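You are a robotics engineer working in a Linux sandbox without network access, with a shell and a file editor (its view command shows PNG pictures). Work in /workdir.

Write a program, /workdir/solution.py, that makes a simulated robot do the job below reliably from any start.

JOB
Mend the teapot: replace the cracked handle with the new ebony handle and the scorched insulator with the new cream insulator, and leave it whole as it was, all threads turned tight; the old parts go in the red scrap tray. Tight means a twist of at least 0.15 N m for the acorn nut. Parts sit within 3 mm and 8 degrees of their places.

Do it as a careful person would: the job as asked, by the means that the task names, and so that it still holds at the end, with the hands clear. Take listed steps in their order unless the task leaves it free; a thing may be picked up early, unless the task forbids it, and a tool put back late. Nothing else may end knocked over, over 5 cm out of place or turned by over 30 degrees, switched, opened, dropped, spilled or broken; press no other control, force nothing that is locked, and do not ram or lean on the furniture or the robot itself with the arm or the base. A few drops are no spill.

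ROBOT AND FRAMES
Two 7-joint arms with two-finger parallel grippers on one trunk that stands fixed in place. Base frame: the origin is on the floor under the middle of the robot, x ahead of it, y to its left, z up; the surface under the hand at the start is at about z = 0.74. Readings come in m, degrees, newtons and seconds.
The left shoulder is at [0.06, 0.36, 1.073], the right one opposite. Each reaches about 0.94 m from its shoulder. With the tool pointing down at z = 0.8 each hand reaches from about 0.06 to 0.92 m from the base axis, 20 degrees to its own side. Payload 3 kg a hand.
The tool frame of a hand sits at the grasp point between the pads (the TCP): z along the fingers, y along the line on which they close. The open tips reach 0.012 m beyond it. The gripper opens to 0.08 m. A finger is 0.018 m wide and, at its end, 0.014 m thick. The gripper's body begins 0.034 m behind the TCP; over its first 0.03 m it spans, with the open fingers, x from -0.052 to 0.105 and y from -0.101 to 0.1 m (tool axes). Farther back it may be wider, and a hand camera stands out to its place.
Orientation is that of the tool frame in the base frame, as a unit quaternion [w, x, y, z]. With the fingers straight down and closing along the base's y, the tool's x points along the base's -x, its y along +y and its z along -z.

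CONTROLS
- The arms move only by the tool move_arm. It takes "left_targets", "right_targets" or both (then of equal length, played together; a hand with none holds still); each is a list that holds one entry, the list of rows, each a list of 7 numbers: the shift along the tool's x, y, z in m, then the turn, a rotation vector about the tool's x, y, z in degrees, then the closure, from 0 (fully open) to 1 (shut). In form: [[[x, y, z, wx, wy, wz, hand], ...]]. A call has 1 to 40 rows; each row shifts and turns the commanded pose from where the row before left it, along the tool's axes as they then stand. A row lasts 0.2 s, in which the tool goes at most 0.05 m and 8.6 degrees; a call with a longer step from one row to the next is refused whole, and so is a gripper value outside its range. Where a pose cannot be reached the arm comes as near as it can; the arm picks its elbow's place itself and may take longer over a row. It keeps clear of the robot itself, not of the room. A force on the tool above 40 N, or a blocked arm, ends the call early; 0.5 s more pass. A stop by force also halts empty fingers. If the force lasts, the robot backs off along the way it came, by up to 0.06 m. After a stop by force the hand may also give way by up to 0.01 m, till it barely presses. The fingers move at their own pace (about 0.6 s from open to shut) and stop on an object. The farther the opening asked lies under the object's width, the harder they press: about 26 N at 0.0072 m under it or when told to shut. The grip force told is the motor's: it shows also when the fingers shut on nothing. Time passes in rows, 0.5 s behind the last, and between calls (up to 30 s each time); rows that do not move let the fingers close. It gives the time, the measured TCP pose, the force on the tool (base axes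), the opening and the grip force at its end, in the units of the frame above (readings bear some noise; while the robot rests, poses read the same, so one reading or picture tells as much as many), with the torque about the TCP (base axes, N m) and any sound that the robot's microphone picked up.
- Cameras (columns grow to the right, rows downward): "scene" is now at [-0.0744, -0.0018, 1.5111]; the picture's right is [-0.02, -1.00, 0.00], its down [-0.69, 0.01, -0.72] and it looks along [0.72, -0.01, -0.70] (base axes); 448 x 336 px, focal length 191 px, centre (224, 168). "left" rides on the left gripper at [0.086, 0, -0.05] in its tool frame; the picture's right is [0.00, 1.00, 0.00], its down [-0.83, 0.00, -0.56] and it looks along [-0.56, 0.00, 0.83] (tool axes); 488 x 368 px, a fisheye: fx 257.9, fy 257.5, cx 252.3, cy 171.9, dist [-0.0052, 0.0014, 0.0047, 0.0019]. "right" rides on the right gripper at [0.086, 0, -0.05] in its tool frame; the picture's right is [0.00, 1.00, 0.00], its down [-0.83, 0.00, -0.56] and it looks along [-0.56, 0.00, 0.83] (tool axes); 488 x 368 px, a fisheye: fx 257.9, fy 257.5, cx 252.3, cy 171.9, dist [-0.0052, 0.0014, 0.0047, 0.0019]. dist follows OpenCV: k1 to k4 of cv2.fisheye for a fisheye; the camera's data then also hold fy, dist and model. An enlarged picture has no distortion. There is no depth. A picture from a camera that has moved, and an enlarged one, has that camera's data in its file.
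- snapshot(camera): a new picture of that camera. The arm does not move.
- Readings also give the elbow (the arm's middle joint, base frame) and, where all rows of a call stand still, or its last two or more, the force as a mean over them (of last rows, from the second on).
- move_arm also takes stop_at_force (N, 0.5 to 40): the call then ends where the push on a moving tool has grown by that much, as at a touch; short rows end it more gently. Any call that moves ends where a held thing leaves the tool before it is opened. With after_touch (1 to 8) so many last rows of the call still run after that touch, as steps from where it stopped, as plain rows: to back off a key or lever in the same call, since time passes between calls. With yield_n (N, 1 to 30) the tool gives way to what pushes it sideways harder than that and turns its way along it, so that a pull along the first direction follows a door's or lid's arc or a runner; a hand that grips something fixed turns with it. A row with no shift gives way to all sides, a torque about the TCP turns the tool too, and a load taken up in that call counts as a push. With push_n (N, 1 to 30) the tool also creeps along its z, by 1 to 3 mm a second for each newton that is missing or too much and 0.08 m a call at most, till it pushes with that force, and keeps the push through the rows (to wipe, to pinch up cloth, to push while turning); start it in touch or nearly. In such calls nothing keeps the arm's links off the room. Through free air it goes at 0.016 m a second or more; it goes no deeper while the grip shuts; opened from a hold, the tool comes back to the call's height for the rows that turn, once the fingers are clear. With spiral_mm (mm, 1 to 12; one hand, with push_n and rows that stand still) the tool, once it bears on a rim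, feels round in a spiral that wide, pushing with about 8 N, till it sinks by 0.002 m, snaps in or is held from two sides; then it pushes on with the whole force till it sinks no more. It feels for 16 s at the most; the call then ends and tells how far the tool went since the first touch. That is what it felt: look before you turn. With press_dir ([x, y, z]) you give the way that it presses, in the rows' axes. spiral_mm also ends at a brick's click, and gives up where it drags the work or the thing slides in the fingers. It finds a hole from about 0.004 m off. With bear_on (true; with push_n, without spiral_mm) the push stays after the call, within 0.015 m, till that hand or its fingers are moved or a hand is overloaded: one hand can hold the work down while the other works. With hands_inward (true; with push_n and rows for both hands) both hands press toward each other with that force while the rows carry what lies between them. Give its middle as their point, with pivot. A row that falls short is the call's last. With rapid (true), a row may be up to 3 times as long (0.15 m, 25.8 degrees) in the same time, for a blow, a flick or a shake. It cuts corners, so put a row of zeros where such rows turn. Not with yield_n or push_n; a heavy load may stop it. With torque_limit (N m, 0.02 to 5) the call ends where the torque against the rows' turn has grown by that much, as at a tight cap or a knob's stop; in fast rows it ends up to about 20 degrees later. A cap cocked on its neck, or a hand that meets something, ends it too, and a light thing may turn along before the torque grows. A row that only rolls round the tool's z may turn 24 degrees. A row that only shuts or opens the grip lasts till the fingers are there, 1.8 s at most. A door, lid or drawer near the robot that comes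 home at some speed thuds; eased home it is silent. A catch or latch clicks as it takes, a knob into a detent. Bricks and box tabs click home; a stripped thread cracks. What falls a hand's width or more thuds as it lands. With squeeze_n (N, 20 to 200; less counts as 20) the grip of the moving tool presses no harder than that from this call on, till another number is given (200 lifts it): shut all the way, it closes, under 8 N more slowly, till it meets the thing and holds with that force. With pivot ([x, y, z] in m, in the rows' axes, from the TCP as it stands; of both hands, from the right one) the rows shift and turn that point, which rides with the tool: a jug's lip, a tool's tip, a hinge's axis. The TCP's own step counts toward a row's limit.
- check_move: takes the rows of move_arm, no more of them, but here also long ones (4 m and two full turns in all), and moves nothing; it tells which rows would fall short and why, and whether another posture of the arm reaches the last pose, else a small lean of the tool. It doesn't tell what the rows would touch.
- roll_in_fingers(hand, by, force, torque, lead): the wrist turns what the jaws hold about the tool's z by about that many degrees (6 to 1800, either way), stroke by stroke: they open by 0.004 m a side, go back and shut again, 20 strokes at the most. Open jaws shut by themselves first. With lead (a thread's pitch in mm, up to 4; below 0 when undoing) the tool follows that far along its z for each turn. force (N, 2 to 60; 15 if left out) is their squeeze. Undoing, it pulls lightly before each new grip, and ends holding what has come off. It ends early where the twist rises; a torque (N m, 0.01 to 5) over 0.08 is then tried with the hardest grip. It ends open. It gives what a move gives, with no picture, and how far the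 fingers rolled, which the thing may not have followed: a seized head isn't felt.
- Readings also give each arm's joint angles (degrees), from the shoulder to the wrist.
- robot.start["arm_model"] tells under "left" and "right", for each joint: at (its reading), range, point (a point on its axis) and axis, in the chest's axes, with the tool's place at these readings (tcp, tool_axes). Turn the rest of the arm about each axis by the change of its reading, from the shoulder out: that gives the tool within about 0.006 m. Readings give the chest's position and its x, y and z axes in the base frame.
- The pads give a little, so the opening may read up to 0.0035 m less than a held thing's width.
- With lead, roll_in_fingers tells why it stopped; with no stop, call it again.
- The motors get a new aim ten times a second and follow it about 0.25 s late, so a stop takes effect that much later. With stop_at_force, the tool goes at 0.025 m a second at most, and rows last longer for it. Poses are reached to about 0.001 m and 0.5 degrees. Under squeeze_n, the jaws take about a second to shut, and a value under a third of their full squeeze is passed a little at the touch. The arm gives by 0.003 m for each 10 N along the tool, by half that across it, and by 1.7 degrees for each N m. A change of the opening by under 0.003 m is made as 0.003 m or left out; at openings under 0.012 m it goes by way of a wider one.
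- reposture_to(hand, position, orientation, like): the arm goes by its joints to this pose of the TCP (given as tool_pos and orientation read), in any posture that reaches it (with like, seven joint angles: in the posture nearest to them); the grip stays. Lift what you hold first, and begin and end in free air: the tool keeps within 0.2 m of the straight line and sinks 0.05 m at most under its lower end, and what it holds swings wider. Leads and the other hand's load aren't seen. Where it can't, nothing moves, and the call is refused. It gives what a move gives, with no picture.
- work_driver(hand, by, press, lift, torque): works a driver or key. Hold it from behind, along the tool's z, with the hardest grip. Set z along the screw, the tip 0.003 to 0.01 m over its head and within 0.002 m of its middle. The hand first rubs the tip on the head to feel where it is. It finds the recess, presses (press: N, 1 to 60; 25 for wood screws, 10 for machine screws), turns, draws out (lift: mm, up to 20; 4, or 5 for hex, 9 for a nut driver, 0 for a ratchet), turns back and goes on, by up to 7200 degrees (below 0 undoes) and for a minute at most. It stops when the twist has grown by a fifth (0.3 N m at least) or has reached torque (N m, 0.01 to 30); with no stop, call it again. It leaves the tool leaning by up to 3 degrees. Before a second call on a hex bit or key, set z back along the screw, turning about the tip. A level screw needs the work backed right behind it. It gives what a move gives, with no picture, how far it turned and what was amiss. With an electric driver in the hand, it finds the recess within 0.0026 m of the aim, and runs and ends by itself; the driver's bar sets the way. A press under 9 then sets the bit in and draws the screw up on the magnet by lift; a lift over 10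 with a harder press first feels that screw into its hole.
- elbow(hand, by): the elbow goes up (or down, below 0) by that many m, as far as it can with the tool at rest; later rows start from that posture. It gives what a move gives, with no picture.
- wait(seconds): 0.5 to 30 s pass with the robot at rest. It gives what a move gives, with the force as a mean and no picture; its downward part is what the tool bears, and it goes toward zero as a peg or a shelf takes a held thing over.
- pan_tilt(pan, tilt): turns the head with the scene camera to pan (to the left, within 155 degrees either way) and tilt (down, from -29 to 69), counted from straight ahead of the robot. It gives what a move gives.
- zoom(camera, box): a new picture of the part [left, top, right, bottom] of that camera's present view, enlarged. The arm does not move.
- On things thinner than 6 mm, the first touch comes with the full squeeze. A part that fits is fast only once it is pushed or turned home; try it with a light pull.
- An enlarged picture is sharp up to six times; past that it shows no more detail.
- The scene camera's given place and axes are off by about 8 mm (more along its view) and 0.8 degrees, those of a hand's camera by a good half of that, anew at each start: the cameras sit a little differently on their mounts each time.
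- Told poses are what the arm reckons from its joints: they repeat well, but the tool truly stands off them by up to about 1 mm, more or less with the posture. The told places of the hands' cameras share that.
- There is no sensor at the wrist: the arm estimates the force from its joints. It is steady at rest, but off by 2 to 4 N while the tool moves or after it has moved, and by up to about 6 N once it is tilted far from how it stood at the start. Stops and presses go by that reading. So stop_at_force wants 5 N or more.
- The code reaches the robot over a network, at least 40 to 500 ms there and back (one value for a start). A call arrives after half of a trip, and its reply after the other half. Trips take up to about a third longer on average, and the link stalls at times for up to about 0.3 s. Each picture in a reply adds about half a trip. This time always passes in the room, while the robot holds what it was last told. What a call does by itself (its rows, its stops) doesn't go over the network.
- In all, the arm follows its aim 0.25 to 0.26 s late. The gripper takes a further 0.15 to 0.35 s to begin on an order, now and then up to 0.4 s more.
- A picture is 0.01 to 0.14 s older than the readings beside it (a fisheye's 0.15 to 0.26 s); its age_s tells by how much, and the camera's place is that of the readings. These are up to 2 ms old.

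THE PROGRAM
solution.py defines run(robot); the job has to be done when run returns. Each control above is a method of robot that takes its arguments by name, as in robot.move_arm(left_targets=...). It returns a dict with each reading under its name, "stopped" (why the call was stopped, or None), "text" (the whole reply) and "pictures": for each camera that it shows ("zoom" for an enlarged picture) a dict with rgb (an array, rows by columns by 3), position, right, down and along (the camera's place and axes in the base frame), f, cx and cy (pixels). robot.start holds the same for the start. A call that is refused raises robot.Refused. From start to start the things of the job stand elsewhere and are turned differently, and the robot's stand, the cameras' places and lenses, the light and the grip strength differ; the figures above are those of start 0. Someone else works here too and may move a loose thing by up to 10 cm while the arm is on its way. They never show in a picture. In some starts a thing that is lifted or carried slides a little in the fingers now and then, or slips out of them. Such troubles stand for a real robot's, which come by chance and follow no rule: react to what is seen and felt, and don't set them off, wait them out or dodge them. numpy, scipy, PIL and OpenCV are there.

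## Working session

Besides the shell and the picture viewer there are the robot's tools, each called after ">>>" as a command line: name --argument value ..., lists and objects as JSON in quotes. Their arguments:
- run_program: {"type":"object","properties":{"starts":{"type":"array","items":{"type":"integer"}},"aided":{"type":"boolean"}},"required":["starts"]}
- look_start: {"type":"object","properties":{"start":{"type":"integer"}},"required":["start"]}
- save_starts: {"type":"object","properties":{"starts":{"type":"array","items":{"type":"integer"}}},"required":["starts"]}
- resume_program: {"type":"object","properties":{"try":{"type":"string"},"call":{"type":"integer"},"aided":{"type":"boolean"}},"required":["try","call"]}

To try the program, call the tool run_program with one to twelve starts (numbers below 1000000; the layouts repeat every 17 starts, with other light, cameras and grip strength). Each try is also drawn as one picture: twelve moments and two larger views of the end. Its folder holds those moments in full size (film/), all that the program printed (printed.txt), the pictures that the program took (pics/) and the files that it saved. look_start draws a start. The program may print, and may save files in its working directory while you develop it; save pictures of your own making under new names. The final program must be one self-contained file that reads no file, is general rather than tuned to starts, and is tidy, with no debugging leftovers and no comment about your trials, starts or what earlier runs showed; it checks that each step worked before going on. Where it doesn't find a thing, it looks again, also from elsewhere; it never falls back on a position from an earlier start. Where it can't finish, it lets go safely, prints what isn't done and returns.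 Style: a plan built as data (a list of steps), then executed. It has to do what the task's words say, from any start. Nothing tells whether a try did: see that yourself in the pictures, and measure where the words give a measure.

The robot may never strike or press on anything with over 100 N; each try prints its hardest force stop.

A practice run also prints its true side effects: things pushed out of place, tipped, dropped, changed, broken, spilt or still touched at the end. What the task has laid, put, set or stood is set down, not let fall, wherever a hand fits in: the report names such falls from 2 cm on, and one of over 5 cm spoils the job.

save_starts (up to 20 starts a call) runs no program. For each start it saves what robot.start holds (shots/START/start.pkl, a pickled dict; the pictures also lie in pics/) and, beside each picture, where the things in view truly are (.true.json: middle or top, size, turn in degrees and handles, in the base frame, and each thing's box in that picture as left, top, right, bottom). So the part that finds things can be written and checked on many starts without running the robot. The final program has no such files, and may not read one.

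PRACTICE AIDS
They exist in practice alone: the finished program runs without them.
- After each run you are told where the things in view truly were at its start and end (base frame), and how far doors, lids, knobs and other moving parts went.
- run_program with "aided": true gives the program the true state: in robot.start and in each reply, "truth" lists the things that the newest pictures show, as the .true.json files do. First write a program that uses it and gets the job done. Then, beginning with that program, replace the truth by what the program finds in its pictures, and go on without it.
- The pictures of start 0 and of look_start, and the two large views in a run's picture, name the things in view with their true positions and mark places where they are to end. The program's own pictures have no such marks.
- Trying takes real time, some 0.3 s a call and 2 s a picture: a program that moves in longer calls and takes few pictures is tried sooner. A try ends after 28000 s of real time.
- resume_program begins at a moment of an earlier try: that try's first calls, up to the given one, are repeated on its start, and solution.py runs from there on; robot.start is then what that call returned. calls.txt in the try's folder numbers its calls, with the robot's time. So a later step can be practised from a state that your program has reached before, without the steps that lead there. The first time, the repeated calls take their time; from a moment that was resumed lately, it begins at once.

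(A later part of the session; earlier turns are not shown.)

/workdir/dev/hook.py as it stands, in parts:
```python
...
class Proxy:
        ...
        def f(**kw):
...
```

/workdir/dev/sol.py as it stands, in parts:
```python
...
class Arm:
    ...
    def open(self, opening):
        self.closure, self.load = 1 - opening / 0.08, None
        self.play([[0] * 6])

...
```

```bash
cd /workdir && cat src/40_job.py
```

```text
# ---------------------------------------------------------------- the work

PITCH = 0.001
THREAD_START = 0.161
FREE_TURNS = 6.65
TIGHT = 0.2
BENCH_GRID = patch((0.68, 0.1, 0), 0.38, 0.62)
POT_BULK = np.vstack([turned([(68, 35)], 24), block((-66, 66), (-11, 11), [155]), block((85, 100, 120), [0], [80])]) / 1000
PECKS = sorted(block(np.arange(-4, 5) * 0.0009, np.arange(-2, 3) * 0.0009, [0]), key=lambda p: np.hypot(p[0], 1.6 * p[1]))[:21]


@dataclass(eq=False)
class Thing:
    """`pose` is where it stands, `seat` where it sits on the teapot if it does, `turns` how far a nut is undone."""
    name: str
    kind: Kind
    seat: Pose = None
    pose: Pose = None
    turns: float = 0.0


def room_for_hand(tool, pot):
    """How far, seen from above, the body of a hand near the bench stays from the teapot."""
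    seen = Pose.upright(tool.p, bearing(tool.R[:, 1]) + 90).inverse()(pot(POT_BULK))
    wrist = -0.15 * tool.R[2, 0]
    return np.max([min(-0.052, wrist - 0.05) - seen[:, 0], seen[:, 0] - 0.115, np.abs(seen[:, 1]) - 0.102], axis=0).min()


class Job:
    def __init__(self, robot):
        self.robot, self.head = robot, Mount()
        self.arms = {side: Arm(robot, side) for side in ("left", "right")}
        self.arms["left"].other, self.arms["right"].other = self.arms["right"], self.arms["left"]
        self.things = {thing.name: thing for thing in (
            Thing("teapot", POT), Thing("scrap tray", TRAY), Thing("ebony handle", HANDLE), Thing("new insulator", RING),
            Thing("cracked handle", HANDLE, Pose.upright((0, 0, HANDLE_SEAT))),
            Thing("scorched insulator", BURNT_RING, Pose.upright((STUD, 0, RING_SEAT))),
            Thing("sound insulator", RING, Pose.upright((-STUD, 0, RING_SEAT))),
            Thing("left nut", NUT, Pose.upright((STUD, 0, NUT_SEAT))),
            Thing("right nut", NUT, Pose.upright((-STUD, 0, NUT_SEAT))))}
        self.pot, self.tray = self.things["teapot"], self.things["scrap tray"]
        self.seats, self.home = {}, None
        self.bare = np.zeros(BENCH_GRID.shape[:2], bool)

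    # -- finding things

    def kind_of(self, thing):
        """The teapot's looks take in the parts that are on it."""
        if thing is not self.pot:
            return thing.kind
        fitted = [part for part in self.things.values() if part.seat]
        shape = [piece for part in fitted for piece in placed(part.kind.shape[:1], part.seat.raised(part.turns * PITCH))]
        probes = [("dark", block((-60, -22, -10, 0, 10, 22, 60), (-3, 3), [150])) for part in fitted if part.kind is HANDLE]
        return Kind(POT.shape + shape, POT.probes + probes, POT.period)

    def standing(self, but=None):
        carried = [arm.load for arm in self.arms.values()]
        return [t for t in self.things.values() if t.pose and not t.seat and t is not but and t not in carried]

    def spot(self, thing, views, grid):
        others = [piece for other in self.standing(thing) for piece in placed(self.kind_of(other).shape, other.pose)]
        pose = spot(views, self.kind_of(thing), grid, [] if thing in (self.pot, self.tray) else others)
        if pose and thing is self.pot and thing.pose:
            pose = Pose.upright(pose.p, thing.pose.yaw + wrap(pose.yaw - thing.pose.yaw, 180))
        if pose:
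            thing.pose = Pose(at_height(pose.p, BENCH), pose.R)
        return bool(pose)

    def map_bench(self, views):
        for view in views:
            self.bare |= view.showing("bench", BENCH_GRID) > 0.5

    def overview(self):
        """Three enlarged views from the head that cover the bench, the arms being parked."""
        for arm in self.arms.values():
            arm.park()
        self.robot.pan_tilt(pan=7, tilt=46)
        whole, views = View(self.robot.snapshot(camera="scene")["pictures"]["scene"], self.head), []
        for y in (-0.2, 0.12, 0.44):
            middle, half = whole.pixels(np.array([0.66, y, BENCH + 0.02])), np.array([0.3, 0.225]) * whole.f
            box = [int(v) for v in (*middle - half, *middle + half)]
            views.append(View(self.robot.zoom(camera="scene", box=box)["pictures"]["zoom"], self.head))
        self.map_bench(views)
        return views

    def places_to_look(self, thing):
        if thing.pose:
            yield thing.pose.p
        if self.spot(thing, self.overview(), BENCH_GRID):
            yield thing.pose.p
        if self.pot.pose:
            yield from (self.pot.pose.p + 0.16 * heading(way) for way in (0, 90, -90, 180))
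        yield from block((0.5, 0.76), (-0.3, -0.05, 0.2, 0.45), [BENCH])

    def find(self, thing, arm=None, only=False):
        """Looks from above where the thing was last seen, then from the head, then all over the bench."""
        for point in self.places_to_look(thing):
            looker = arm if only or arm and flat(point - arm.shoulder) < REACH else self.nearest(point)
            yaw, height = looker.outward(point), 0.11 * (thing is self.pot)
            looker.travel(Pose.tool(looker.within_reach(point - 0.04 * heading(yaw), CRUISE + 0.8 * height), yaw))
            view = looker.look(point + height * UP, 0.17)
            if self.spot(thing, [view], patch(point, 0.2, 0.2)):
                return view
        raise Trouble(f"the {thing.name} is not to be seen")

    def nearest(self, point):
        return min(self.arms.values(), key=lambda arm: flat(point - arm.shoulder))

    def across(self):
        """The yaw at which a hand looks square at the handle, away from the robot."""
        return wrap(self.pot.pose.yaw + 90, 180)

    def sight_pot(self, arm, seat):
        """Measures the teapot from two sides, the hand or its load being close over the seat."""
        hand = arm.held.inverse() if arm.load else Pose.tool(0.014 * UP, 0)
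        for _ in range(2):
            over, views = self.pot.pose(at_height(seat.p, 0.195)), []
            stations = [self.facing(arm, over, self.across(), hand, swing) for swing in (40 * arm.sign, -40 * arm.sign)]
            for station in stations:
                if views:
                    arm.go(station, still=2)
                else:
                    arm.travel(station)
                views.append(arm.look(self.pot.pose(at_height(seat.p / 3, 0.135)), 0.085))
            pose, share = settle(views, self.kind_of(self.pot).shape, self.pot.pose, [0.006, 0.006, 0.001, 0, 0, 0.08])
            if share > 0.55:
                self.pot.pose = pose
                return
            self.find(self.pot, arm)
        raise Trouble("the teapot does not look as it should")

    @staticmethod
    def facing(arm, point, yaw, hand, swing=0):
        """The easier of the two tool poses that bring a load to the point, turned to the yaw or its opposite."""
        def strain(way):
            tool = Pose.upright(point, way) @ hand
            return abs(arm.angles(tool)[0] - arm.easy_yaw(point)) + 360 * (not arm.reaches(tool))
        return Pose.upright(point, min((yaw, yaw + 180), key=strain) + swing) @ hand

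    # -- choosing places and grips

    def elbow_room(self, but):
        """A function that tells how far points are from anything on the bench, or from its edge."""
        def cells(points):
            return np.rint((points - BENCH_GRID[0, 0])[..., :2] / CELL).astype(np.int32)
        free = cv2.medianBlur(self.bare.astype(np.uint8), 5)
        cv2.fillConvexPoly(free, cv2.convexHull(cells(self.home(1.15 * POT_BULK))), 1)
        for thing in self.standing(but):
            cv2.fillConvexPoly(free, cv2.convexHull(cells(thing.pose(thing.kind.shape[0].points))), 0)
        room = cv2.distanceTransform(np.pad(free[1:-1, 1:-1], 1), cv2.DIST_L2, 5) * CELL
        return lambda points: sample(room, cells(np.atleast_2d(points))[None])[0]

    def grips(self, thing, arms):
        """The ways to take a thing from the bench, each with its awkwardness, arm, yaw and tool pose."""
        ways = []
        for arm in arms:
            outward = arm.outward(thing.pose.p)
            yaws = thing.pose.yaw + np.array([0, 180]) if thing.kind.period else outward + np.arange(0, 360, 20)
            for yaw, lean, along in block(yaws, (0, 10, 18, -22, -33), (0, -0.02, 0.02) if thing.kind.period else [0]):
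                height = thing.kind.grip_height + 0.003 * abs(np.sin(np.radians(2 * lean)))
                tool = Pose.tool(thing.pose.p + along * heading(yaw) + height * UP, yaw, lean)
                if arm.reaches(tool):
                    cost = abs(lean) + 300 * abs(along) + abs(wrap(yaw - outward)) / 60 + 5 * flat(tool.p - arm.shoulder)
                    ways.append((cost, arm, yaw, tool))
        return sorted(ways, key=lambda way: way[0])

    @staticmethod
    def first_clear(grips, pot):
        return next((grip for grip in grips if room_for_hand(grip[3], pot) > 0.015), None)

    def work_place(self):
        """A place nearby where the handle lies square to the robot and both arms reach both studs."""
        room, start = self.elbow_room(self.pot), self.pot.pose
        spares = [self.grips(self.things[name], self.arms.values())[:30] for name in ("ebony handle", "new insulator")]

        def cost(pose):
            stretch = max(flat(pose([x, 0, 0]) - arm.shoulder) for x in (-STUD, STUD) for arm in self.arms.values())
            way = room(np.linspace(start.p, pose.p, 25))
            if way.min() < min(0.09, way[0] - 0.002):
                return np.inf
            awkward = sum((self.first_clear(grips, pose) or [100])[0] for grips in spares)
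            return (flat(pose.p - start.p) + 20 * max(0, stretch - 0.755) + awkward / 100
                    + 3 * max(0, 0.115 - way[-1]) + 2 * max(0, 0.56 - pose.p[0]))

        places = block(np.arange(0.48, 0.72, 0.01), np.arange(-0.08, 0.2, 0.01), [BENCH])
        return min((Pose.upright(place, start.yaw - self.across()) for place in [start.p, *places]), key=cost)

    def free_place(self, arm):
        """A bare spot on the arm's side of the teapot, to put a small part on."""
        room = self.elbow_room(arm.load)

        def cost(point):
            tool = Pose.tool(point, arm.outward(point))
            return (flat(point - self.pot.pose.p - 0.2 * heading(110 * arm.sign)) + 10 * (not arm.reaches(tool))
                    + 10 * max(0, 0.075 - room(point)[0]) + 20 * max(0, 0.04 - room_for_hand(tool, self.pot.pose)))

        point = min(BENCH_GRID[::8, ::8].reshape(-1, 3), key=cost)
        return Pose.upright(point, arm.outward(point))

    # -- handling

    def grasp(self, arm, thing, pose, tool):
        """Comes down round the thing, which stands at `pose`, and shuts the fingers on it."""
        arm.closure = 0.45
        arm.go(tool.raised(0.018), pace=SLOW)
        if arm.go(tool, pace=0.005, stop_at_force=10) and arm.pose.p[2] > tool.p[2] + 0.002:
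            raise Trouble(f"the fingers met something on their way to the {thing.name}")
        arm.shut(thing.kind.width)
        arm.held = arm.pose.inverse() @ Pose.upright(pose.p, arm.angles(arm.pose)[0])
        arm.held.p[1] = 0

    def pick(self, thing, arm=None):
        """Takes a thing from the bench, unless a hand has it already; gives the arm that holds it."""
        for holder in self.arms.values():
            if holder.load is thing:
                return holder
        self.find(thing, arm)
        grip = self.first_clear(self.grips(thing, [arm] if arm else self.arms.values()), self.pot.pose)
        if not grip:
            raise Trouble(f"no hand can get at the {thing.name}")
        _, arm, yaw, tool = grip
        pose = Pose.upright(thing.pose.p, yaw)
        hand, arm.closure = pose.inverse() @ tool, 0.3
        arm.travel(tool.raised(0.045))
        view = arm.look(pose.p + 0.01 * UP, 0.09 if thing.kind.period else 0.035)
        pose, share = settle([view], thing.kind.shape, pose, [0.005, 0.005, 0, 0, 0, 0.05 * bool(thing.kind.period)])
        if share < 0.4:
            raise Trouble(f"the {thing.name} is no longer where it was seen")
        thing.pose = pose
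        self.grasp(arm, thing, pose, pose @ hand)
        arm.load = thing
        arm.go(arm.pose.raised(0.02), pace=SLOW)
        return arm

    def grasp_on_pot(self, arm, thing):
        """Shuts the fingers on the teapot's handle, or on a part that sits on the teapot."""
        seat = Pose(np.zeros(3)) if thing is self.pot else thing.seat.raised(thing.turns * PITCH)
        arm.closure = 0.3
        self.sight_pot(arm, seat)
        pose, hand = self.pot.pose @ seat, Pose.tool(thing.kind.grip_height * UP, 0)
        tool = self.facing(arm, pose.p, pose.yaw if thing.kind.period else self.across(), hand)
        arm.go(tool.raised(arm.pose.p[2] - tool.p[2]))
        self.grasp(arm, thing, pose, tool)

    def lift_off(self, arm, thing):
        """Draws a gripped part off its studs; tells False, and lets it down again, if the teapot comes along."""
        seat, thing.seat, arm.load = thing.seat, None, thing
        shape, start, heights = self.kind_of(self.pot).shape, arm.pose, []
        try:
            for rise in (0, 0.004):
                arm.go(start.raised(rise), pace=CREEP, still=1)
                view = arm.look(self.pot.pose(at_height(seat.p / 2, 0.12)), 0.08)
                heights.append(settle([view], shape, self.pot.pose, [0.001, 0.001, 0.006, 0, 0, 0.02])[0].p[2])
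        finally:
            came_along = len(heights) < 2 or heights[1] - heights[0] > 0.002
            if came_along:
                thing.seat, arm.load = seat, None
        arm.go(start if came_along else start.raised(STUD_TOP - seat.p[2] + 0.008), pace=0.005)
        return not came_along

    def check_load(self, arm):
        """Measures how the load lies between the fingers."""
        thing, pose = arm.load, arm.pose @ arm.held
        view = arm.look(pose.p + 0.008 * UP, 0.09 if thing.kind.period else 0.028, at_load=True)
        pose, share = settle([view], thing.kind.shape, pose, [0.003, 0.0005, 0.001, 0, 0.05, 0.01 * bool(thing.kind.period)])
        if share < 0.4:
            raise Trouble(f"the {thing.name} lies askew in the fingers")
        self.seen_held = arm.pose.inverse() @ pose

    def set_down(self, arm, place):
        """Stands the load at the place and lets go of it."""
        thing, tool = arm.load, place @ arm.held.inverse()
        arm.travel(tool.raised(0.012))
        for _ in range(3):
            if arm.lower(tool) < 0.002:
                break
        thing.pose = Pose.upright(at_height((arm.pose @ arm.held).p, place.p[2]), place.yaw)
        arm.open(thing.kind.width + 0.012)
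        arm.go(arm.pose.raised(0.04), pace=SLOW)

    def put_on(self, arm, seat):
        """Lowers the load over its studs on to the seat, feeling round if it lands on top of them."""
        self.sight_pot(arm, seat)
        self.check_load(arm)
        thing, entry = arm.load, STUD_TOP - seat.p[2]
        yaw = self.pot.pose.yaw if thing.kind.period else self.across()
        tool = self.facing(arm, self.pot.pose(seat.p), yaw, arm.held.inverse())
        arm.go(tool.raised(entry + 0.02))
        arm.go(tool.raised(entry + 0.008), pace=SLOW, still=1)
        for peck in PECKS:
            aim = Pose(Pose.upright(tool.p, yaw)(peck), tool.R)
            arm.go(aim.raised(entry + 0.002), pace=SLOW, still=1)
            left = arm.lower(aim)
            if left < entry - 0.0018:
                break
        else:
            raise Trouble(f"the {thing.name} does not go on")
        for force in (10, 18, 28):
            if left > 0.0012:
                left = arm.lower(Pose(at_height(arm.pose.p, aim.p[2]), aim.R), force)
        if left > 0.003:
            raise Trouble(f"the {thing.name} sticks {left * 1000:.0f} mm over its seat")

    def carry_pot(self, place):
        """Lifts the teapot by its handle, just clear of the bench, and stands it at the place."""
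        arm = min(self.arms.values(), key=lambda a: max(flat(p - a.shoulder) for p in (place.p, self.pot.pose.p)))
        if flat(place.p - self.pot.pose.p) > 0.012 or abs(wrap(place.yaw - self.pot.pose.yaw)) > 8:
            self.grasp_on_pot(arm, self.pot)
            tool = Pose(at_height(place.p, self.pot.pose.p[2]), place.R) @ self.pot.pose.inverse() @ arm.pose
            hand = arm.pose.inverse() @ self.pot.pose
            try:
                arm.go(arm.pose.raised(0.007), tool.raised(0.007), pace=SLOW)
                arm.go(tool.raised(-0.002), pace=CREEP)
            finally:
                carried = arm.pose @ hand
                self.pot.pose = Pose.upright(at_height(carried.p, BENCH), carried.yaw)
            arm.open(0.045)
            arm.go(arm.pose.raised(0.05), pace=SLOW)

    # -- nuts

    def spin(self, arm, nut, turns, **options):
        """Turns the nut in the fingers, stroke by stroke, until it is undone by `turns` or the twist stops it."""
        while abs(turns - nut.turns) > 0.02:
            way = np.sign(turns - nut.turns)
            axis = self.pot.pose(nut.seat.p) + (NUT.grip_height + max(nut.turns, 0) * PITCH) * UP
            stroke = min(abs(turns - nut.turns) * 360, 2 * WRIST_PLAY)
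            arm.open(0.034)
            arm.roll(arm.angles(arm.pose)[0] - arm.easy_yaw(axis) + way * stroke / 2)
            if np.linalg.norm(arm.pose.p - axis) > 0.0008:
                arm.go(Pose(axis, arm.pose.R))
            arm.shut(NUT.width)
            before = arm.angles(arm.pose)[0]
            stopped = arm.roll(-way * stroke, PITCH, **options)
            nut.turns += (arm.angles(arm.pose)[0] - before) / 360
            if stopped:
                return True
        return False

    @contextmanager
    def steadied(self, arm, nut):
        """Meanwhile this arm holds the end of the handle that is away from the nut."""
        end = self.pot.pose([-np.sign(nut.seat.p[0]) * 0.064, 0, HANDLE_SEAT + 0.006])
        tool = Pose.tool(end, bearing(self.pot.pose.p - end), 60)
        before = tool @ Pose(-0.06 * UP)
        arm.closure = 0.4
        arm.go(tool @ Pose(-0.16 * UP), before)
        if arm.go(tool, pace=0.005, stop_at_force=12):
            raise Trouble("the fingers met something on their way to the handle's end")
        arm.shut(HANDLE.width)
        yield
        arm.open(0.045)
        arm.go(before, tool @ Pose(-0.16 * UP), arm.rest)

    def measure_twist(self, arm):
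        """The twist that it takes to turn the nut on, from a fresh grip."""
        arm.open(0.034)
        arm.roll(-8)
        arm.roll(4)
        arm.shut(NUT.width)
        slack = arm.twist
        arm.roll(3)
        return abs(arm.twist - slack)

    # -- the steps of the plan

    def survey(self):
        views = self.overview()
        for name in ("teapot", "scrap tray", "ebony handle", "new insulator"):
            self.spot(self.things[name], views, BENCH_GRID)

    def calibrate(self, side):
        """Learns how the hand's camera sits, by turning the hand over the teapot."""
        arm = self.arms[side]
        views, shape = [self.find(self.pot, arm, True)], self.kind_of(self.pot).shape
        for swing in (45, -45, -135):
            over = arm.within_reach(self.pot.pose.p, BENCH + 0.215)
            arm.go(Pose.tool(over, arm.outward(over) + swing * arm.sign), still=2)
            views.append(arm.look(self.pot.pose(0.13 * UP), 0.1))
        seeds = [settle([view], shape, self.pot.pose, [0.016, 0.016, 0.012, 0, 0, 0.06])[0] for view in views]
        pose, share = refine(views, shape, self.pot.pose, [0.01, 0.01, 0, 0.002, 0.002, 0.1],
                             [0.004, 0.004, 0.008, 0.007, 0.007, 0.007], seeds)
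        if share < 0.55:
            arm.mount = Mount()
            raise Trouble("the views of the teapot do not agree")
        self.pot.pose, arm.mount.doubt, self.portraits = Pose.upright(at_height(pose(0.15 * UP), BENCH), pose.yaw), 0.001, views
        self.map_bench(views)

    def examine(self):
        """Settles which way the spout points, which insulator is scorched and which nut is on which side."""
        def spout(pose):
            return sum(Outline(view, self.kind_of(self.pot).shape, pose, 3).nearest_edges()[1].mean() for view in self.portraits)

        def scorch(seat):
            points = (self.pot.pose @ seat)(turned([(10, 1), (10, 4)]) / 1000)[None]
            return sum(view.showing("burnt", points).sum() for view in self.portraits)

        self.home = self.pot.pose = max((self.pot.pose, self.pot.pose @ Pose.upright((0, 0, 0), 180)), key=spout)
        for names, merit in ((("sound insulator", "scorched insulator"), scorch),
                             (("right nut", "left nut"), lambda seat: self.pot.pose(seat.p)[1])):
            for name, seat in zip(names, sorted((self.things[name].seat for name in names), key=merit)):
                self.things[name].seat = seat
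        self.seats = {name: thing.seat for name, thing in self.things.items()}
        for name in ("scrap tray", "ebony handle", "new insulator"):
            if not self.things[name].pose:
                self.map_bench([self.find(self.things[name])])

    def bring_pot(self):
        self.carry_pot(self.work_place())

    def return_pot(self):
        self.carry_pot(self.home)

    def take_off_nut(self, side):
        arm, nut = self.arms[side], self.things[f"{side} nut"]
        if nut.seat:
            self.grasp_on_pot(arm, nut)
            if nut.turns < 0.7:
                with self.steadied(arm.other, nut):
                    self.spin(arm, nut, 0.8)
            self.spin(arm, nut, max(nut.turns, FREE_TURNS - 1.0))
            self.spin(arm, nut, max(nut.turns, FREE_TURNS - 0.2))
            for _ in range(4):
                if self.lift_off(arm, nut):
                    break
                self.spin(arm, nut, nut.turns + 0.6)
            else:
                raise Trouble(f"the {nut.name} does not come off")
        if arm.load:
            self.set_down(arm, self.free_place(arm))

    def scrap(self, name, along, across):
        thing, arm = self.things[name], self.nearest(self.tray.pose.p)
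        if thing.seat:
            self.grasp_on_pot(arm, thing)
            if not self.lift_off(arm, thing):
                raise Trouble(f"the {name} does not come off")
        arm = self.pick(thing, arm)
        self.find(self.tray, arm)
        tray = Pose.upright(self.tray.pose.p, bearing(self.pot.pose.p - self.tray.pose.p))
        tray = Pose.upright(tray.p, tray.yaw + wrap(self.tray.pose.yaw - tray.yaw, 180))
        point, hand = tray([along, across, 0.004]), arm.held.inverse()
        self.set_down(arm, self.facing(arm, point, tray.yaw + (0 if thing.kind.period else 90), hand) @ arm.held)

    def fit(self, name, instead_of):
        thing, seat = self.things[name], self.seats[instead_of]
        arm = self.pick(thing)
        self.put_on(arm, seat)
        thing.seat = seat
        arm.open(thing.kind.width + 0.014)
        arm.go(arm.pose.raised(0.045), pace=SLOW)

    def put_on_nut(self, side):
        arm, nut = self.arms[side], self.things[f"{side} nut"]
        if nut.seat:
            self.grasp_on_pot(arm, nut)
        else:
            seat = self.seats[nut.name]
            self.put_on(self.pick(nut, arm), Pose(at_height(seat.p, THREAD_START)))
            nut.seat, nut.turns, arm.load = seat, 6.0, None
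            room = arm.angles(arm.pose)[0] - arm.easy_yaw(arm.pose.p) + WRIST_PLAY
            arm.roll(room, PITCH)
            nut.turns -= room / 360
        self.spin(arm, nut, min(nut.turns, 1.4))
        with self.steadied(arm.other, nut):
            for _ in range(8):
                self.spin(arm, nut, min(-1.0, nut.turns - 0.5), pace=12, torque_limit=0.22)
                twist = self.measure_twist(arm)
                if twist >= TIGHT:
                    break
            else:
                raise Trouble(f"the {nut.name} does not come tight")
            nut.turns = 0
            arm.open(0.04)
        arm.go(arm.pose.raised(0.03), pace=SLOW)
        print(f"{nut.name}: {twist:.2f} N m")

    def finish(self):
        for arm in self.arms.values():
            arm.park()

    def back_off(self):
        """Frees the hands from the work; a loose part stays in the fingers."""
        for arm in sorted(self.arms.values(), key=lambda a: -abs(a.angles(a.pose)[1])):
            if not arm.load and arm.closure == 1.0:
                arm.open(0.04)
            if abs(arm.angles(arm.pose)[1]) > 45:
                arm.go(arm.pose @ Pose(-0.14 * UP), arm.rest)
            elif arm.pose.p[2] < CRUISE - 0.01:
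                arm.go(arm.pose.raised(CRUISE - arm.pose.p[2]), pace=SLOW)
```

```bash
cd /workdir && cat dev/hook.py dev/mk.py dev/build.sh dev/ed.py dev/logp.py dev/data.py
```

```text
# ================= dev hook
import pickle,time,base64,traceback,sys
np.set_printoptions(suppress=True,linewidth=200,precision=4)
STATE=None; UNTIL=99; MAXTRY=4
LOG=open('log.txt','w'); G={'n':0,'t':0,'v':0,'truth':[]}
def log(*a): print('%3d %5.0f'%(G['n'],G['t']),*a,file=LOG,flush=True)
class Proxy:
    def __init__(s,r): s._r=r; s.start=r.start; s.Refused=r.Refused
    def __getattr__(s,k):
        def f(**kw):
            G['n']+=1; d=getattr(s._r,k)(**kw); G['t']=d.get('t',G['t']); G['d']=d
            if d.get('pictures'): G['pic']=list(d['pictures'].values())[0]; G['truth']=d.get('truth') or []
            if k=='move_arm':
                a='left' if 'left_targets' in kw else 'right'; w,x,y,z=d[a+'_orientation']; R=Rotation.from_quat([x,y,z,w]).as_matrix()
                who=[f.name for f in traceback.extract_stack()[-6:-2] if f.name not in('attempt','run','wrapped')]
                skip=('tool_pos','orientation','ft_force','_torque','opening','gripper_force','joint angles','elbow','chest','head pan','t: ','mean force')
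                log(' ',a[0].upper(),'/'.join(who[-2:]),(np.array(d[a+'_tool_pos'])*1e3).round(1),'y%.0f'%wrap(bearing(R[:,1])-90),'o%.1f'%(d[a+'_opening']*1e3),'F',np.array(d[a+'_ft_force']),'Tz',d[a+'_torque'][2],*(['STOP',d['stopped']] if d['stopped'] else []),*[l[:160] for l in d['text'].split('\n') if l and not d['stopped'] and not any(k in l[:24] for k in skip) and any(k in l for k in('sound','heard','short','slid'))])
            return d
        return f
_vi=View.__init__
def vi(s,picture,*a,**k):
    _vi(s,picture,*a,**k); s.rgb=picture['rgb']; G['v']+=1; s.id=G['v']; s.truth=G['truth']; s.pic={k:v for k,v in picture.items() if k!='rgb'}
View.__init__=vi
def pp(P): return '%s yaw %.1f'%((P.p*1e3).round(1),P.yaw)
def pk(S): return [(p.points,p.faces,p.tone,p.trust) for p in S]
_refine=refine
def refine(views,shape,pose,spread,*a,**k):
    P,q=_refine(views,shape,pose,spread,*a,**k); who=[f.name for f in traceback.extract_stack()[:-1] if f.name not in('settle','<listcomp>','<genexpr>','<lambda>')][-1]
    if who!='spot' and not(who=='calibrate' and len(views)==1):
        log('FIT',who,[v.id for v in views],pp(P),'q%.2f'%q)
        pickle.dump(dict(who=who,shape=pk(shape),pose=(P.p,P.R),prior=G.get('prior'),q=q,views=[dict(png=cv2.imencode('.png',v.rgb)[1],pic=v.pic,told=(v.told.p,v.told.R),err=(v.mount.error.p,v.mount.error.R),blockers=pk(v.blockers),truth=v.truth) for v in views]),open('fit%03d.pkl'%views[-1].id,'wb'))
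        T=['%s %d,%d,%d %d/%d'%(t['name'][:5],*[round(c*1e3) for c in t['centre']],t['yaw'],t['tilt']) for t in views[-1].truth if 'centre' in t and any(n in t['name'] for n in('nut','handle','insul')) and flat(np.array(t['centre'])-P.p)<.08]
        if T: log('   T','; '.join(T))
    return P,q
_settle=settle
def settle(views,shape,pose,*a,**k):
    G['prior']=(pose.p,pose.R); return _settle(views,shape,pose,*a,**k)
_spot=Job.spot
def jspot(s,thing,views,grid):
    r=_spot(s,thing,views,grid); log('SPOT',thing.name,[v.id for v in views],r and pp(thing.pose))
    pickle.dump(dict(who=thing.name,views=[dict(png=cv2.imencode('.png',v.rgb)[1],pic=v.pic,told=(v.told.p,v.told.R),err=(v.mount.error.p,v.mount.error.R),blockers=pk(v.blockers),truth=v.truth) for v in views]),open('spot%03d.pkl'%views[-1].id,'wb'))
    return r
Job.spot=jspot
KINDS={k:v for k,v in list(globals().items()) if isinstance(v,Kind)}
def enc(v):
    if isinstance(v,Pose): return ('P',v.p,v.R)
    if isinstance(v,Mount): return ('M',enc(v.error),v.doubt)
    if isinstance(v,Thing): return ('T',v.name)
    if isinstance(v,Kind): return ('K',[k for k in KINDS if KINDS[k] is v][0])
    if isinstance(v,dict): return {k:enc(x) for k,x in v.items() if k not in('robot','other','arms','things','portraits','rgb')}
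    return v
def dec(v,job):
    if isinstance(v,tuple) and isinstance(v[0],str): return Pose(*v[1:]) if v[0]=='P' else Mount(dec(v[1],job),v[2]) if v[0]=='M' else job.things[v[1]] if v[0]=='T' else KINDS[v[1]]
    if isinstance(v,dict): return {k:dec(x,job) for k,x in v.items()}
    return v
def run(robot):
    global ATTEMPTS
    ATTEMPTS=MAXTRY; t0=time.time(); robot=Proxy(robot); first=0
    if STATE:
        import zlib; S=pickle.loads(zlib.decompress(base64.b64decode(STATE))); now=robot.wait(seconds=.5)
        robot.start=dict(now,pictures={k:dict(a['lens'],rgb=np.zeros((368,488,3))) for k,a in S['arms'].items()})
    job=Job(robot)
    if STATE:
        first=S['next']; job.__dict__.update(dec(S['job'],job))
        for k,a in S['arms'].items(): a.pop('lens'); job.arms[k].__dict__.update(dec(a,job)); job.arms[k].note(now)
        for k,a in S['things'].items(): job.things[k].__dict__.update(dec(a,job))
    if 'experiment' in globals(): return experiment(job)
    for i,step in list(enumerate(PLAN))[first:UNTIL]:
        log('=====',i,step[0]); ok=attempt(job,*step)
        if not ok: print('FAILED',i,step[0]); break
        pickle.dump(dict(next=i+1,call=G['n'],job=enc(job.__dict__),arms={k:enc(a.__dict__) for k,a in job.arms.items()},things={k:enc(a.__dict__) for k,a in job.things.items()}),open('state%02d.pkl'%(i+1),'wb'))
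    print('wall %.0f cpu %.0f'%(time.time()-t0,time.process_time()))
_bo=Job.back_off
def bo(s): log('TROUBLE',sys.exc_info()[1]); _bo(s)
Job.back_off=bo
#!/usr/bin/env python3
# mk.py [until=N] [tries=N] [state=runs/x/stateNN.pkl] [extra=file]
import sys,subprocess,pickle,base64,zlib
a=dict(x.split('=') for x in sys.argv[1:]); t='\nUNTIL=%s; MAXTRY=%s\n'%(a.get('until',99),a.get('tries','ATTEMPTS'))
if 'state' in a:
    raw=open(a['state'],'rb').read(); t+='STATE=%r\n'%base64.b64encode(zlib.compress(raw)); print('call',pickle.loads(raw)['call'])
if 'extra' in a: t+=open(a['extra']).read()
open('/tmp/tail.py','w').write(t); subprocess.run('dev/build.sh dev/hook.py /tmp/tail.py; rm -f log.txt',shell=True,cwd='/workdir')
#!/bin/sh
# build.sh [extra files appended]  -> solution.py ; always refreshes dev/sol.py
cd /workdir; cat src/*.py > dev/sol.py; cat src/*.py "$@" > solution.py; python3 -c "import solution"
def ed(f,*pairs):
    f='/workdir/'+f; s=open(f).read()
    for a,b in zip(pairs[::2],pairs[1::2]):
        assert s.count(a)==1,(f,s.count(a),a[:70]); s=s.replace(a,b)
    open(f,'w').write(s)
def fn(f,name,new):
    "replace a def (method or function) by name; new='' deletes it"
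    import re
    f='/workdir/'+f; s=open(f).read(); m=list(re.finditer(r'^( *)def %s\('%name,s,re.M)); assert len(m)==1,(name,len(m)); m=m[0]; ind=len(m.group(1))
    e=re.compile(r'\n+(?= {0,%d}[^ \n])|\n*\Z'%ind).search(s,m.end())
    open(f,'w').write(s[:m.start()]+(new.strip('\n')+s[e.start():] if new else s[e.end():]))
import re,sys,numpy as np
def parse(f):
    R=[]
    for l in open(f):
        m=re.match(r' *(\d+) +(\d+) +([LR]) (\S+) \[(.*?)\] y(\S+) o(\S+) F \[(.*?)\] Tz (\S+)(.*)',l)
        if m: R.append(dict(n=int(m[1]),t=int(m[2]),arm=m[3],who=m[4],p=np.array(m[5].split(),float),yaw=float(m[6]),o=float(m[7]),F=np.array(m[8].split(),float),T=float(m[9]),rest=m[10],step=step))
        elif '=====' in l: step=int(l.split()[3])
    return R
if __name__=='__main__':
  for f in sys.argv[1:]:
    R=parse(f)
    for step,arm in ((11,'L'),(12,'R')):
        S=[r for r in R if r['step']==step and r['arm']==arm]; tot=0; out=[]
        for a,b in zip(S,S[1:]):
            if 'lower' in b['who']: out.append('touch %.1f'%b['p'][2])
            if 'roll' in b['who'] and b['o']<26:
                tot+=(a['yaw']-b['yaw']+5)%360-5
                if 'measure' in b['who']: out.append('%d:%.2f(%.1f/%.1f)'%(tot,b['T']-a['T'],a['o'],b['o']))
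        print(f[5:16],arm,*out)
import pickle,glob,cv2,numpy as np
np.set_printoptions(suppress=True,linewidth=200,precision=3)
STARTS=[1,2,3,4,6,8,9,10,12,13,15,16]
def load(n):
    d=pickle.load(open(glob.glob('/workdir/runs/01[34]_start%d/data.pkl'%n)[0],'rb'))
    for v in d['views']: v['pic']['rgb']=cv2.imdecode(v['pic']['png'],1)
    return d
def proj(p,X):
    q=(np.atleast_2d(X)-p['position'])@np.array([p['right'],p['down'],p['along']]).T
    return q[:,:2]/q[:,2:]*p['f']+[p['cx'],p['cy']]
def grid(ims,cols,size,out='/tmp/m.png'):
    T=[]
    for im in ims:
        if im.ndim==2: im=np.dstack([im]*3)
        s=size/max(im.shape[:2]); T.append(cv2.resize(np.clip(im,0,255).astype(np.uint8),None,fx=s,fy=s,interpolation=cv2.INTER_AREA if s<1 else cv2.INTER_CUBIC))
    h=max(t.shape[0] for t in T); w=max(t.shape[1] for t in T)
    T=[np.pad(t,((0,h-t.shape[0]),(0,w-t.shape[1]),(0,0))) for t in T]
    while len(T)%cols: T.append(0*T[0])
    cv2.imwrite(out,np.vstack([np.hstack(T[i:i+cols]) for i in range(0,len(T),cols)])[...,::-1])
def overlay(rgb,view,shape,pose,s=2,crop=True):
    import sol
    o=sol.Outline(view,shape,pose,4); off,cl=o.nearest_edges()
    im=cv2.resize(rgb,None,fx=s,fy=s,interpolation=cv2.INTER_CUBIC)
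    for p,d,c in zip(o.pixels,off,cl):
        cv2.circle(im,tuple(np.rint(((p+.5)*s-.5)*16).astype(int)),14,(0,255,255) if c>.3 and abs(d)<1.5 else (255,0,255),-1,cv2.LINE_AA,4)
    if crop:
        lo=np.maximum((o.pixels.min(0)-15)*s,0).astype(int); hi=((o.pixels.max(0)+15)*s).astype(int); im=im[lo[1]:hi[1],lo[0]:hi[0]]
    return im
```

```bash
cd /workdir && ls runs; ls runs/017_start13 | head -30; cat runs/017_start13/printed.txt | head -50; nproc
```

```text
002_start1
003_start0
004_start0
005_start0
006_start0
007_start0
008_start0
009_start0
010_start0
011_start0
012_start1
012_start10
012_start12
012_start13
012_start15
012_start16
012_start2
012_start3
012_start4
012_start6
012_start8
012_start9
013_start1
014_start10
014_start12
014_start13
014_start15
014_start16
014_start2
014_start3
014_start4
014_start6
014_start8
014_start9
015_start0
016_start0
017_start0
017_start13
017_start7
018_start0
018_start11
018_start14
018_start4
018_start7
calls.txt
film
film.png
fit008.pkl
fit012.pkl
fit019.pkl
fit021.pkl
fit022.pkl
fit023.pkl
fit025.pkl
fit026.pkl
fit027.pkl
fit029.pkl
fit030.pkl
fit031.pkl
fit034.pkl
fit035.pkl
fit036.pkl
fit039.pkl
fit041.pkl
fit042.pkl
fit044.pkl
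fit046.pkl
fit047.pkl
fit049.pkl
fit051.pkl
fit052.pkl
fit054.pkl
fit056.pkl
fit057.pkl
left nut: 0.22 N m
right nut: 0.28 N m
wall 1987 cpu 14
2
```

```bash
cd /workdir && grep -v -E "spin/|open/play|shut/play|roll/play" runs/017_start13/log.txt | cut -c1-170 | sed -n '1,200p' | grep -E "=====|FIT|SPOT|  T |STOP" | cut -c1-200 | head -130
```

```text
  0     0 ===== 0 look over the bench
  7     7 SPOT teapot [2, 3, 4] [514.2  55.7 740. ] yaw 125.6
  7     7 SPOT scrap tray [2, 3, 4] [ 590.8 -227.3  740. ] yaw 86.4
  7     7 SPOT ebony handle [2, 3, 4] [454.1 319.1 740. ] yaw 6.8
  7     7 SPOT new insulator [2, 3, 4] False
  7     7 ===== 1 gauge the left camera
 10    17 SPOT teapot [5] [511.6  44.5 740. ] yaw 126.5
 16    27 FIT calibrate [5, 6, 7, 8] [512.2  46.5 740. ] yaw 126.3 q0.82
 16    27    T cream 538,11,873 -54/0; acorn 486,82,906 -54/0; acorn 538,11,906 -54/0; crack 512,46,887 -54/0; scorc 486,82,873 -54/0
 16    27 ===== 2 gauge the right camera
 20    39 SPOT teapot [9] [513.8  42.2 740. ] yaw 126.1
 26    49 FIT calibrate [9, 10, 11, 12] [511.6  46.2 740. ] yaw 126.1 q0.86
 26    49    T cream 538,11,873 -54/0; acorn 486,82,906 -54/0; acorn 538,11,906 -54/0; crack 512,46,887 -54/0; scorc 486,82,873 -54/0
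 26    49 ===== 3 examine the teapot and find the spare parts
 32    57 SPOT new insulator [14, 15, 16] False
 35    62 SPOT new insulator [17] [645.9  93.7 740. ] yaw 0.0
 35    62 ===== 4 stand the teapot where both hands can work
 41    76 FIT sight_pot [18, 19] [511.6  46.2 740. ] yaw 126.1 q0.84
 41    76    T cream 538,11,873 -54/0; acorn 486,82,906 -54/0; acorn 538,11,906 -54/0; crack 512,46,887 -54/0; scorc 486,82,873 -54/0
 49    90 ===== 5 take off the left nut
 55   102 FIT sight_pot [20, 21] [551.1  -9.6 739.5] yaw 90.2 q0.73
 55   102    T cream 550,-53,873 -90/0; acorn 550,35,906 -90/0; acorn 550,-53,906 -90/0; crack 550,-9,887 -90/0; scorc 550,35,873 -90/0
103   201 FIT lift_off [22] [551.1  -9.8 740.2] yaw 90.8 q0.65
103   201    T cream 551,-53,873 -90/0; acorn 550,35,913 68/0; acorn 551,-53,906 -90/0; crack 550,-9,887 -90/0; scorc 550,35,873 -90/0
105   202 FIT lift_off [23] [551.2  -9.6 740.1] yaw 90.9 q0.66
105   202    T cream 551,-53,873 -90/0; acorn 550,35,916 68/0; acorn 551,-53,906 -90/0; crack 550,-9,887 -90/0; scorc 550,35,873 -90/0
109   215   L lower/go [460.5 180.4 754.7] y-25 o23.5 F [ 0.6  0.5 -0.8] Tz -0.1 STOP stopped in row 8 (left hand): the force on the tool changed by as much as was asked;
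111   217 ===== 6 take off the right nut
117   230 FIT sight_pot [24, 25] [550.3  -9.4 739.9] yaw 90.5 q0.83
117   230    T cream 551,-53,873 -90/0; acorn 551,-53,906 -90/0; crack 550,-9,887 -90/0; scorc 550,35,873 -90/0
164   328 FIT lift_off [26] [548.2  -9.7 740.6] yaw 93.0 q0.85
164   328    T cream 550,-54,873 -87/0; acorn 551,-54,913 63/0; crack 548,-10,887 -87/0; scorc 546,34,873 -87/0
166   329 FIT lift_off [27] [548.3  -9.6 740.7] yaw 93.0 q0.85
166   329    T cream 550,-54,873 -87/0; acorn 550,-53,917 63/0; crack 548,-10,887 -87/0; scorc 546,34,873 -87/0
170   344   R lower/go [ 440.1 -180.8  754.6] y25 o24.1 F [-0.4 -1.4  0.8] Tz -0.15 STOP stopped in row 8 (right hand): the force on the tool changed by as much as was as
172   347 ===== 7 lay the cracked handle in the tray
177   356 FIT sight_pot [28, 29] [548.3 -10.2 739.9] yaw 93.2 q0.85
177   356    T cream 550,-54,873 -87/0; crack 548,-10,887 -87/0; scorc 546,34,873 -87/0
183   364 FIT lift_off [30] [548.1 -10.5 740.3] yaw 92.7 q0.83
183   364    T cream 550,-54,874 -87/0; crack 549,-10,887 -87/0; scorc 546,34,874 -87/0
185   365 FIT lift_off [31] [548.2 -10.1 739.9] yaw 92.7 q0.82
185   365    T cream 550,-54,873 -87/0; crack 548,-9,891 -87/0; scorc 546,34,873 -87/0
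189   372 SPOT scrap tray [32] [ 596.6 -240.7  740. ] yaw 87.1
192   382   R lower/go [ 612.2 -241.6  758.7] y87 o21.4 F [-0.3 -2.7  1.5] Tz -0.1 STOP stopped in row 8 (right hand): the force on the tool changed by as much as was ask
194   385 ===== 8 lay the scorched insulator in the tray
199   395 FIT sight_pot [33, 34] [548.1 -10.3 740.2] yaw 92.7 q0.77
199   395    T cream 550,-54,873 -87/0; scorc 546,34,873 -87/0
205   403 FIT lift_off [35] [548.6 -10.5 740.2] yaw 92.2 q0.71
205   403    T cream 550,-54,873 -87/0; scorc 546,33,874 -87/0
207   404 FIT lift_off [36] [548.7 -10.4 740.4] yaw 92.2 q0.75
207   404    T cream 550,-54,873 -87/0; scorc 546,33,878 -87/0
211   410 SPOT scrap tray [37] [ 599.7 -240.8  740. ] yaw 87.1
214   419   R lower/go [ 572.3 -269.2  757.9] y-3 o20.7 F [-0.7 -0.4  0.8] Tz -0.08 STOP stopped in row 8 (right hand): the force on the tool changed by as much as was as
216   422 ===== 9 fit the new insulator
220   431 SPOT new insulator [38] [645.6  93.8 740. ] yaw 0.0
223   440 FIT pick [39] [645.5  93.8 740. ] yaw -144.4 q0.62
223   440    T cream 645,93,745 41/0
232   457 FIT sight_pot [40, 41] [549.3 -10.4 740. ] yaw 92.6 q0.67
232   457    T cream 546,33,940 149/0; cream 550,-54,873 -87/0
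233   457 FIT check_load [42] [546.9  33.  933.8] yaw -37.0 q0.81
233   457    T cream 546,33,940 149/0
237   467   L lower/go [547.7  33.3 881.8] y3 o20.1 F [1.1 0.1 0. ] Tz 0.12 STOP stopped in row 21 (left hand): the force on the tool changed by as much as was asked; the
239   470 ===== 10 fit the ebony handle
242   475 SPOT ebony handle [43] [450.2 303.4 740. ] yaw 7.1
245   481 FIT pick [44] [449.3 303.7 740. ] yaw 7.0 q0.92
245   481    T ebony 449,303,748 7/0
254   495 FIT sight_pot [45, 46] [549.  -10.2 739.8] yaw 92.4 q0.65
254   495    T cream 547,33,873 -172/0; cream 550,-54,873 -88/0; ebony 549,-11,943 -38/0
255   495 FIT check_load [47] [550.1 -10.6 934.4] yaw -37.3 q0.95
255   495    T cream 547,33,873 -172/0; cream 550,-54,873 -88/0; ebony 549,-11,943 -38/0
```

```bash
cd /workdir && python3 -c "
from PIL import Image
im=Image.open('runs/017_start13/film.png'); print(im.size); im.thumbnail((1300,1300)); im.convert('RGB').save('/tmp/f.jpg',quality=85)"
```

```text
(1280, 1000)
```

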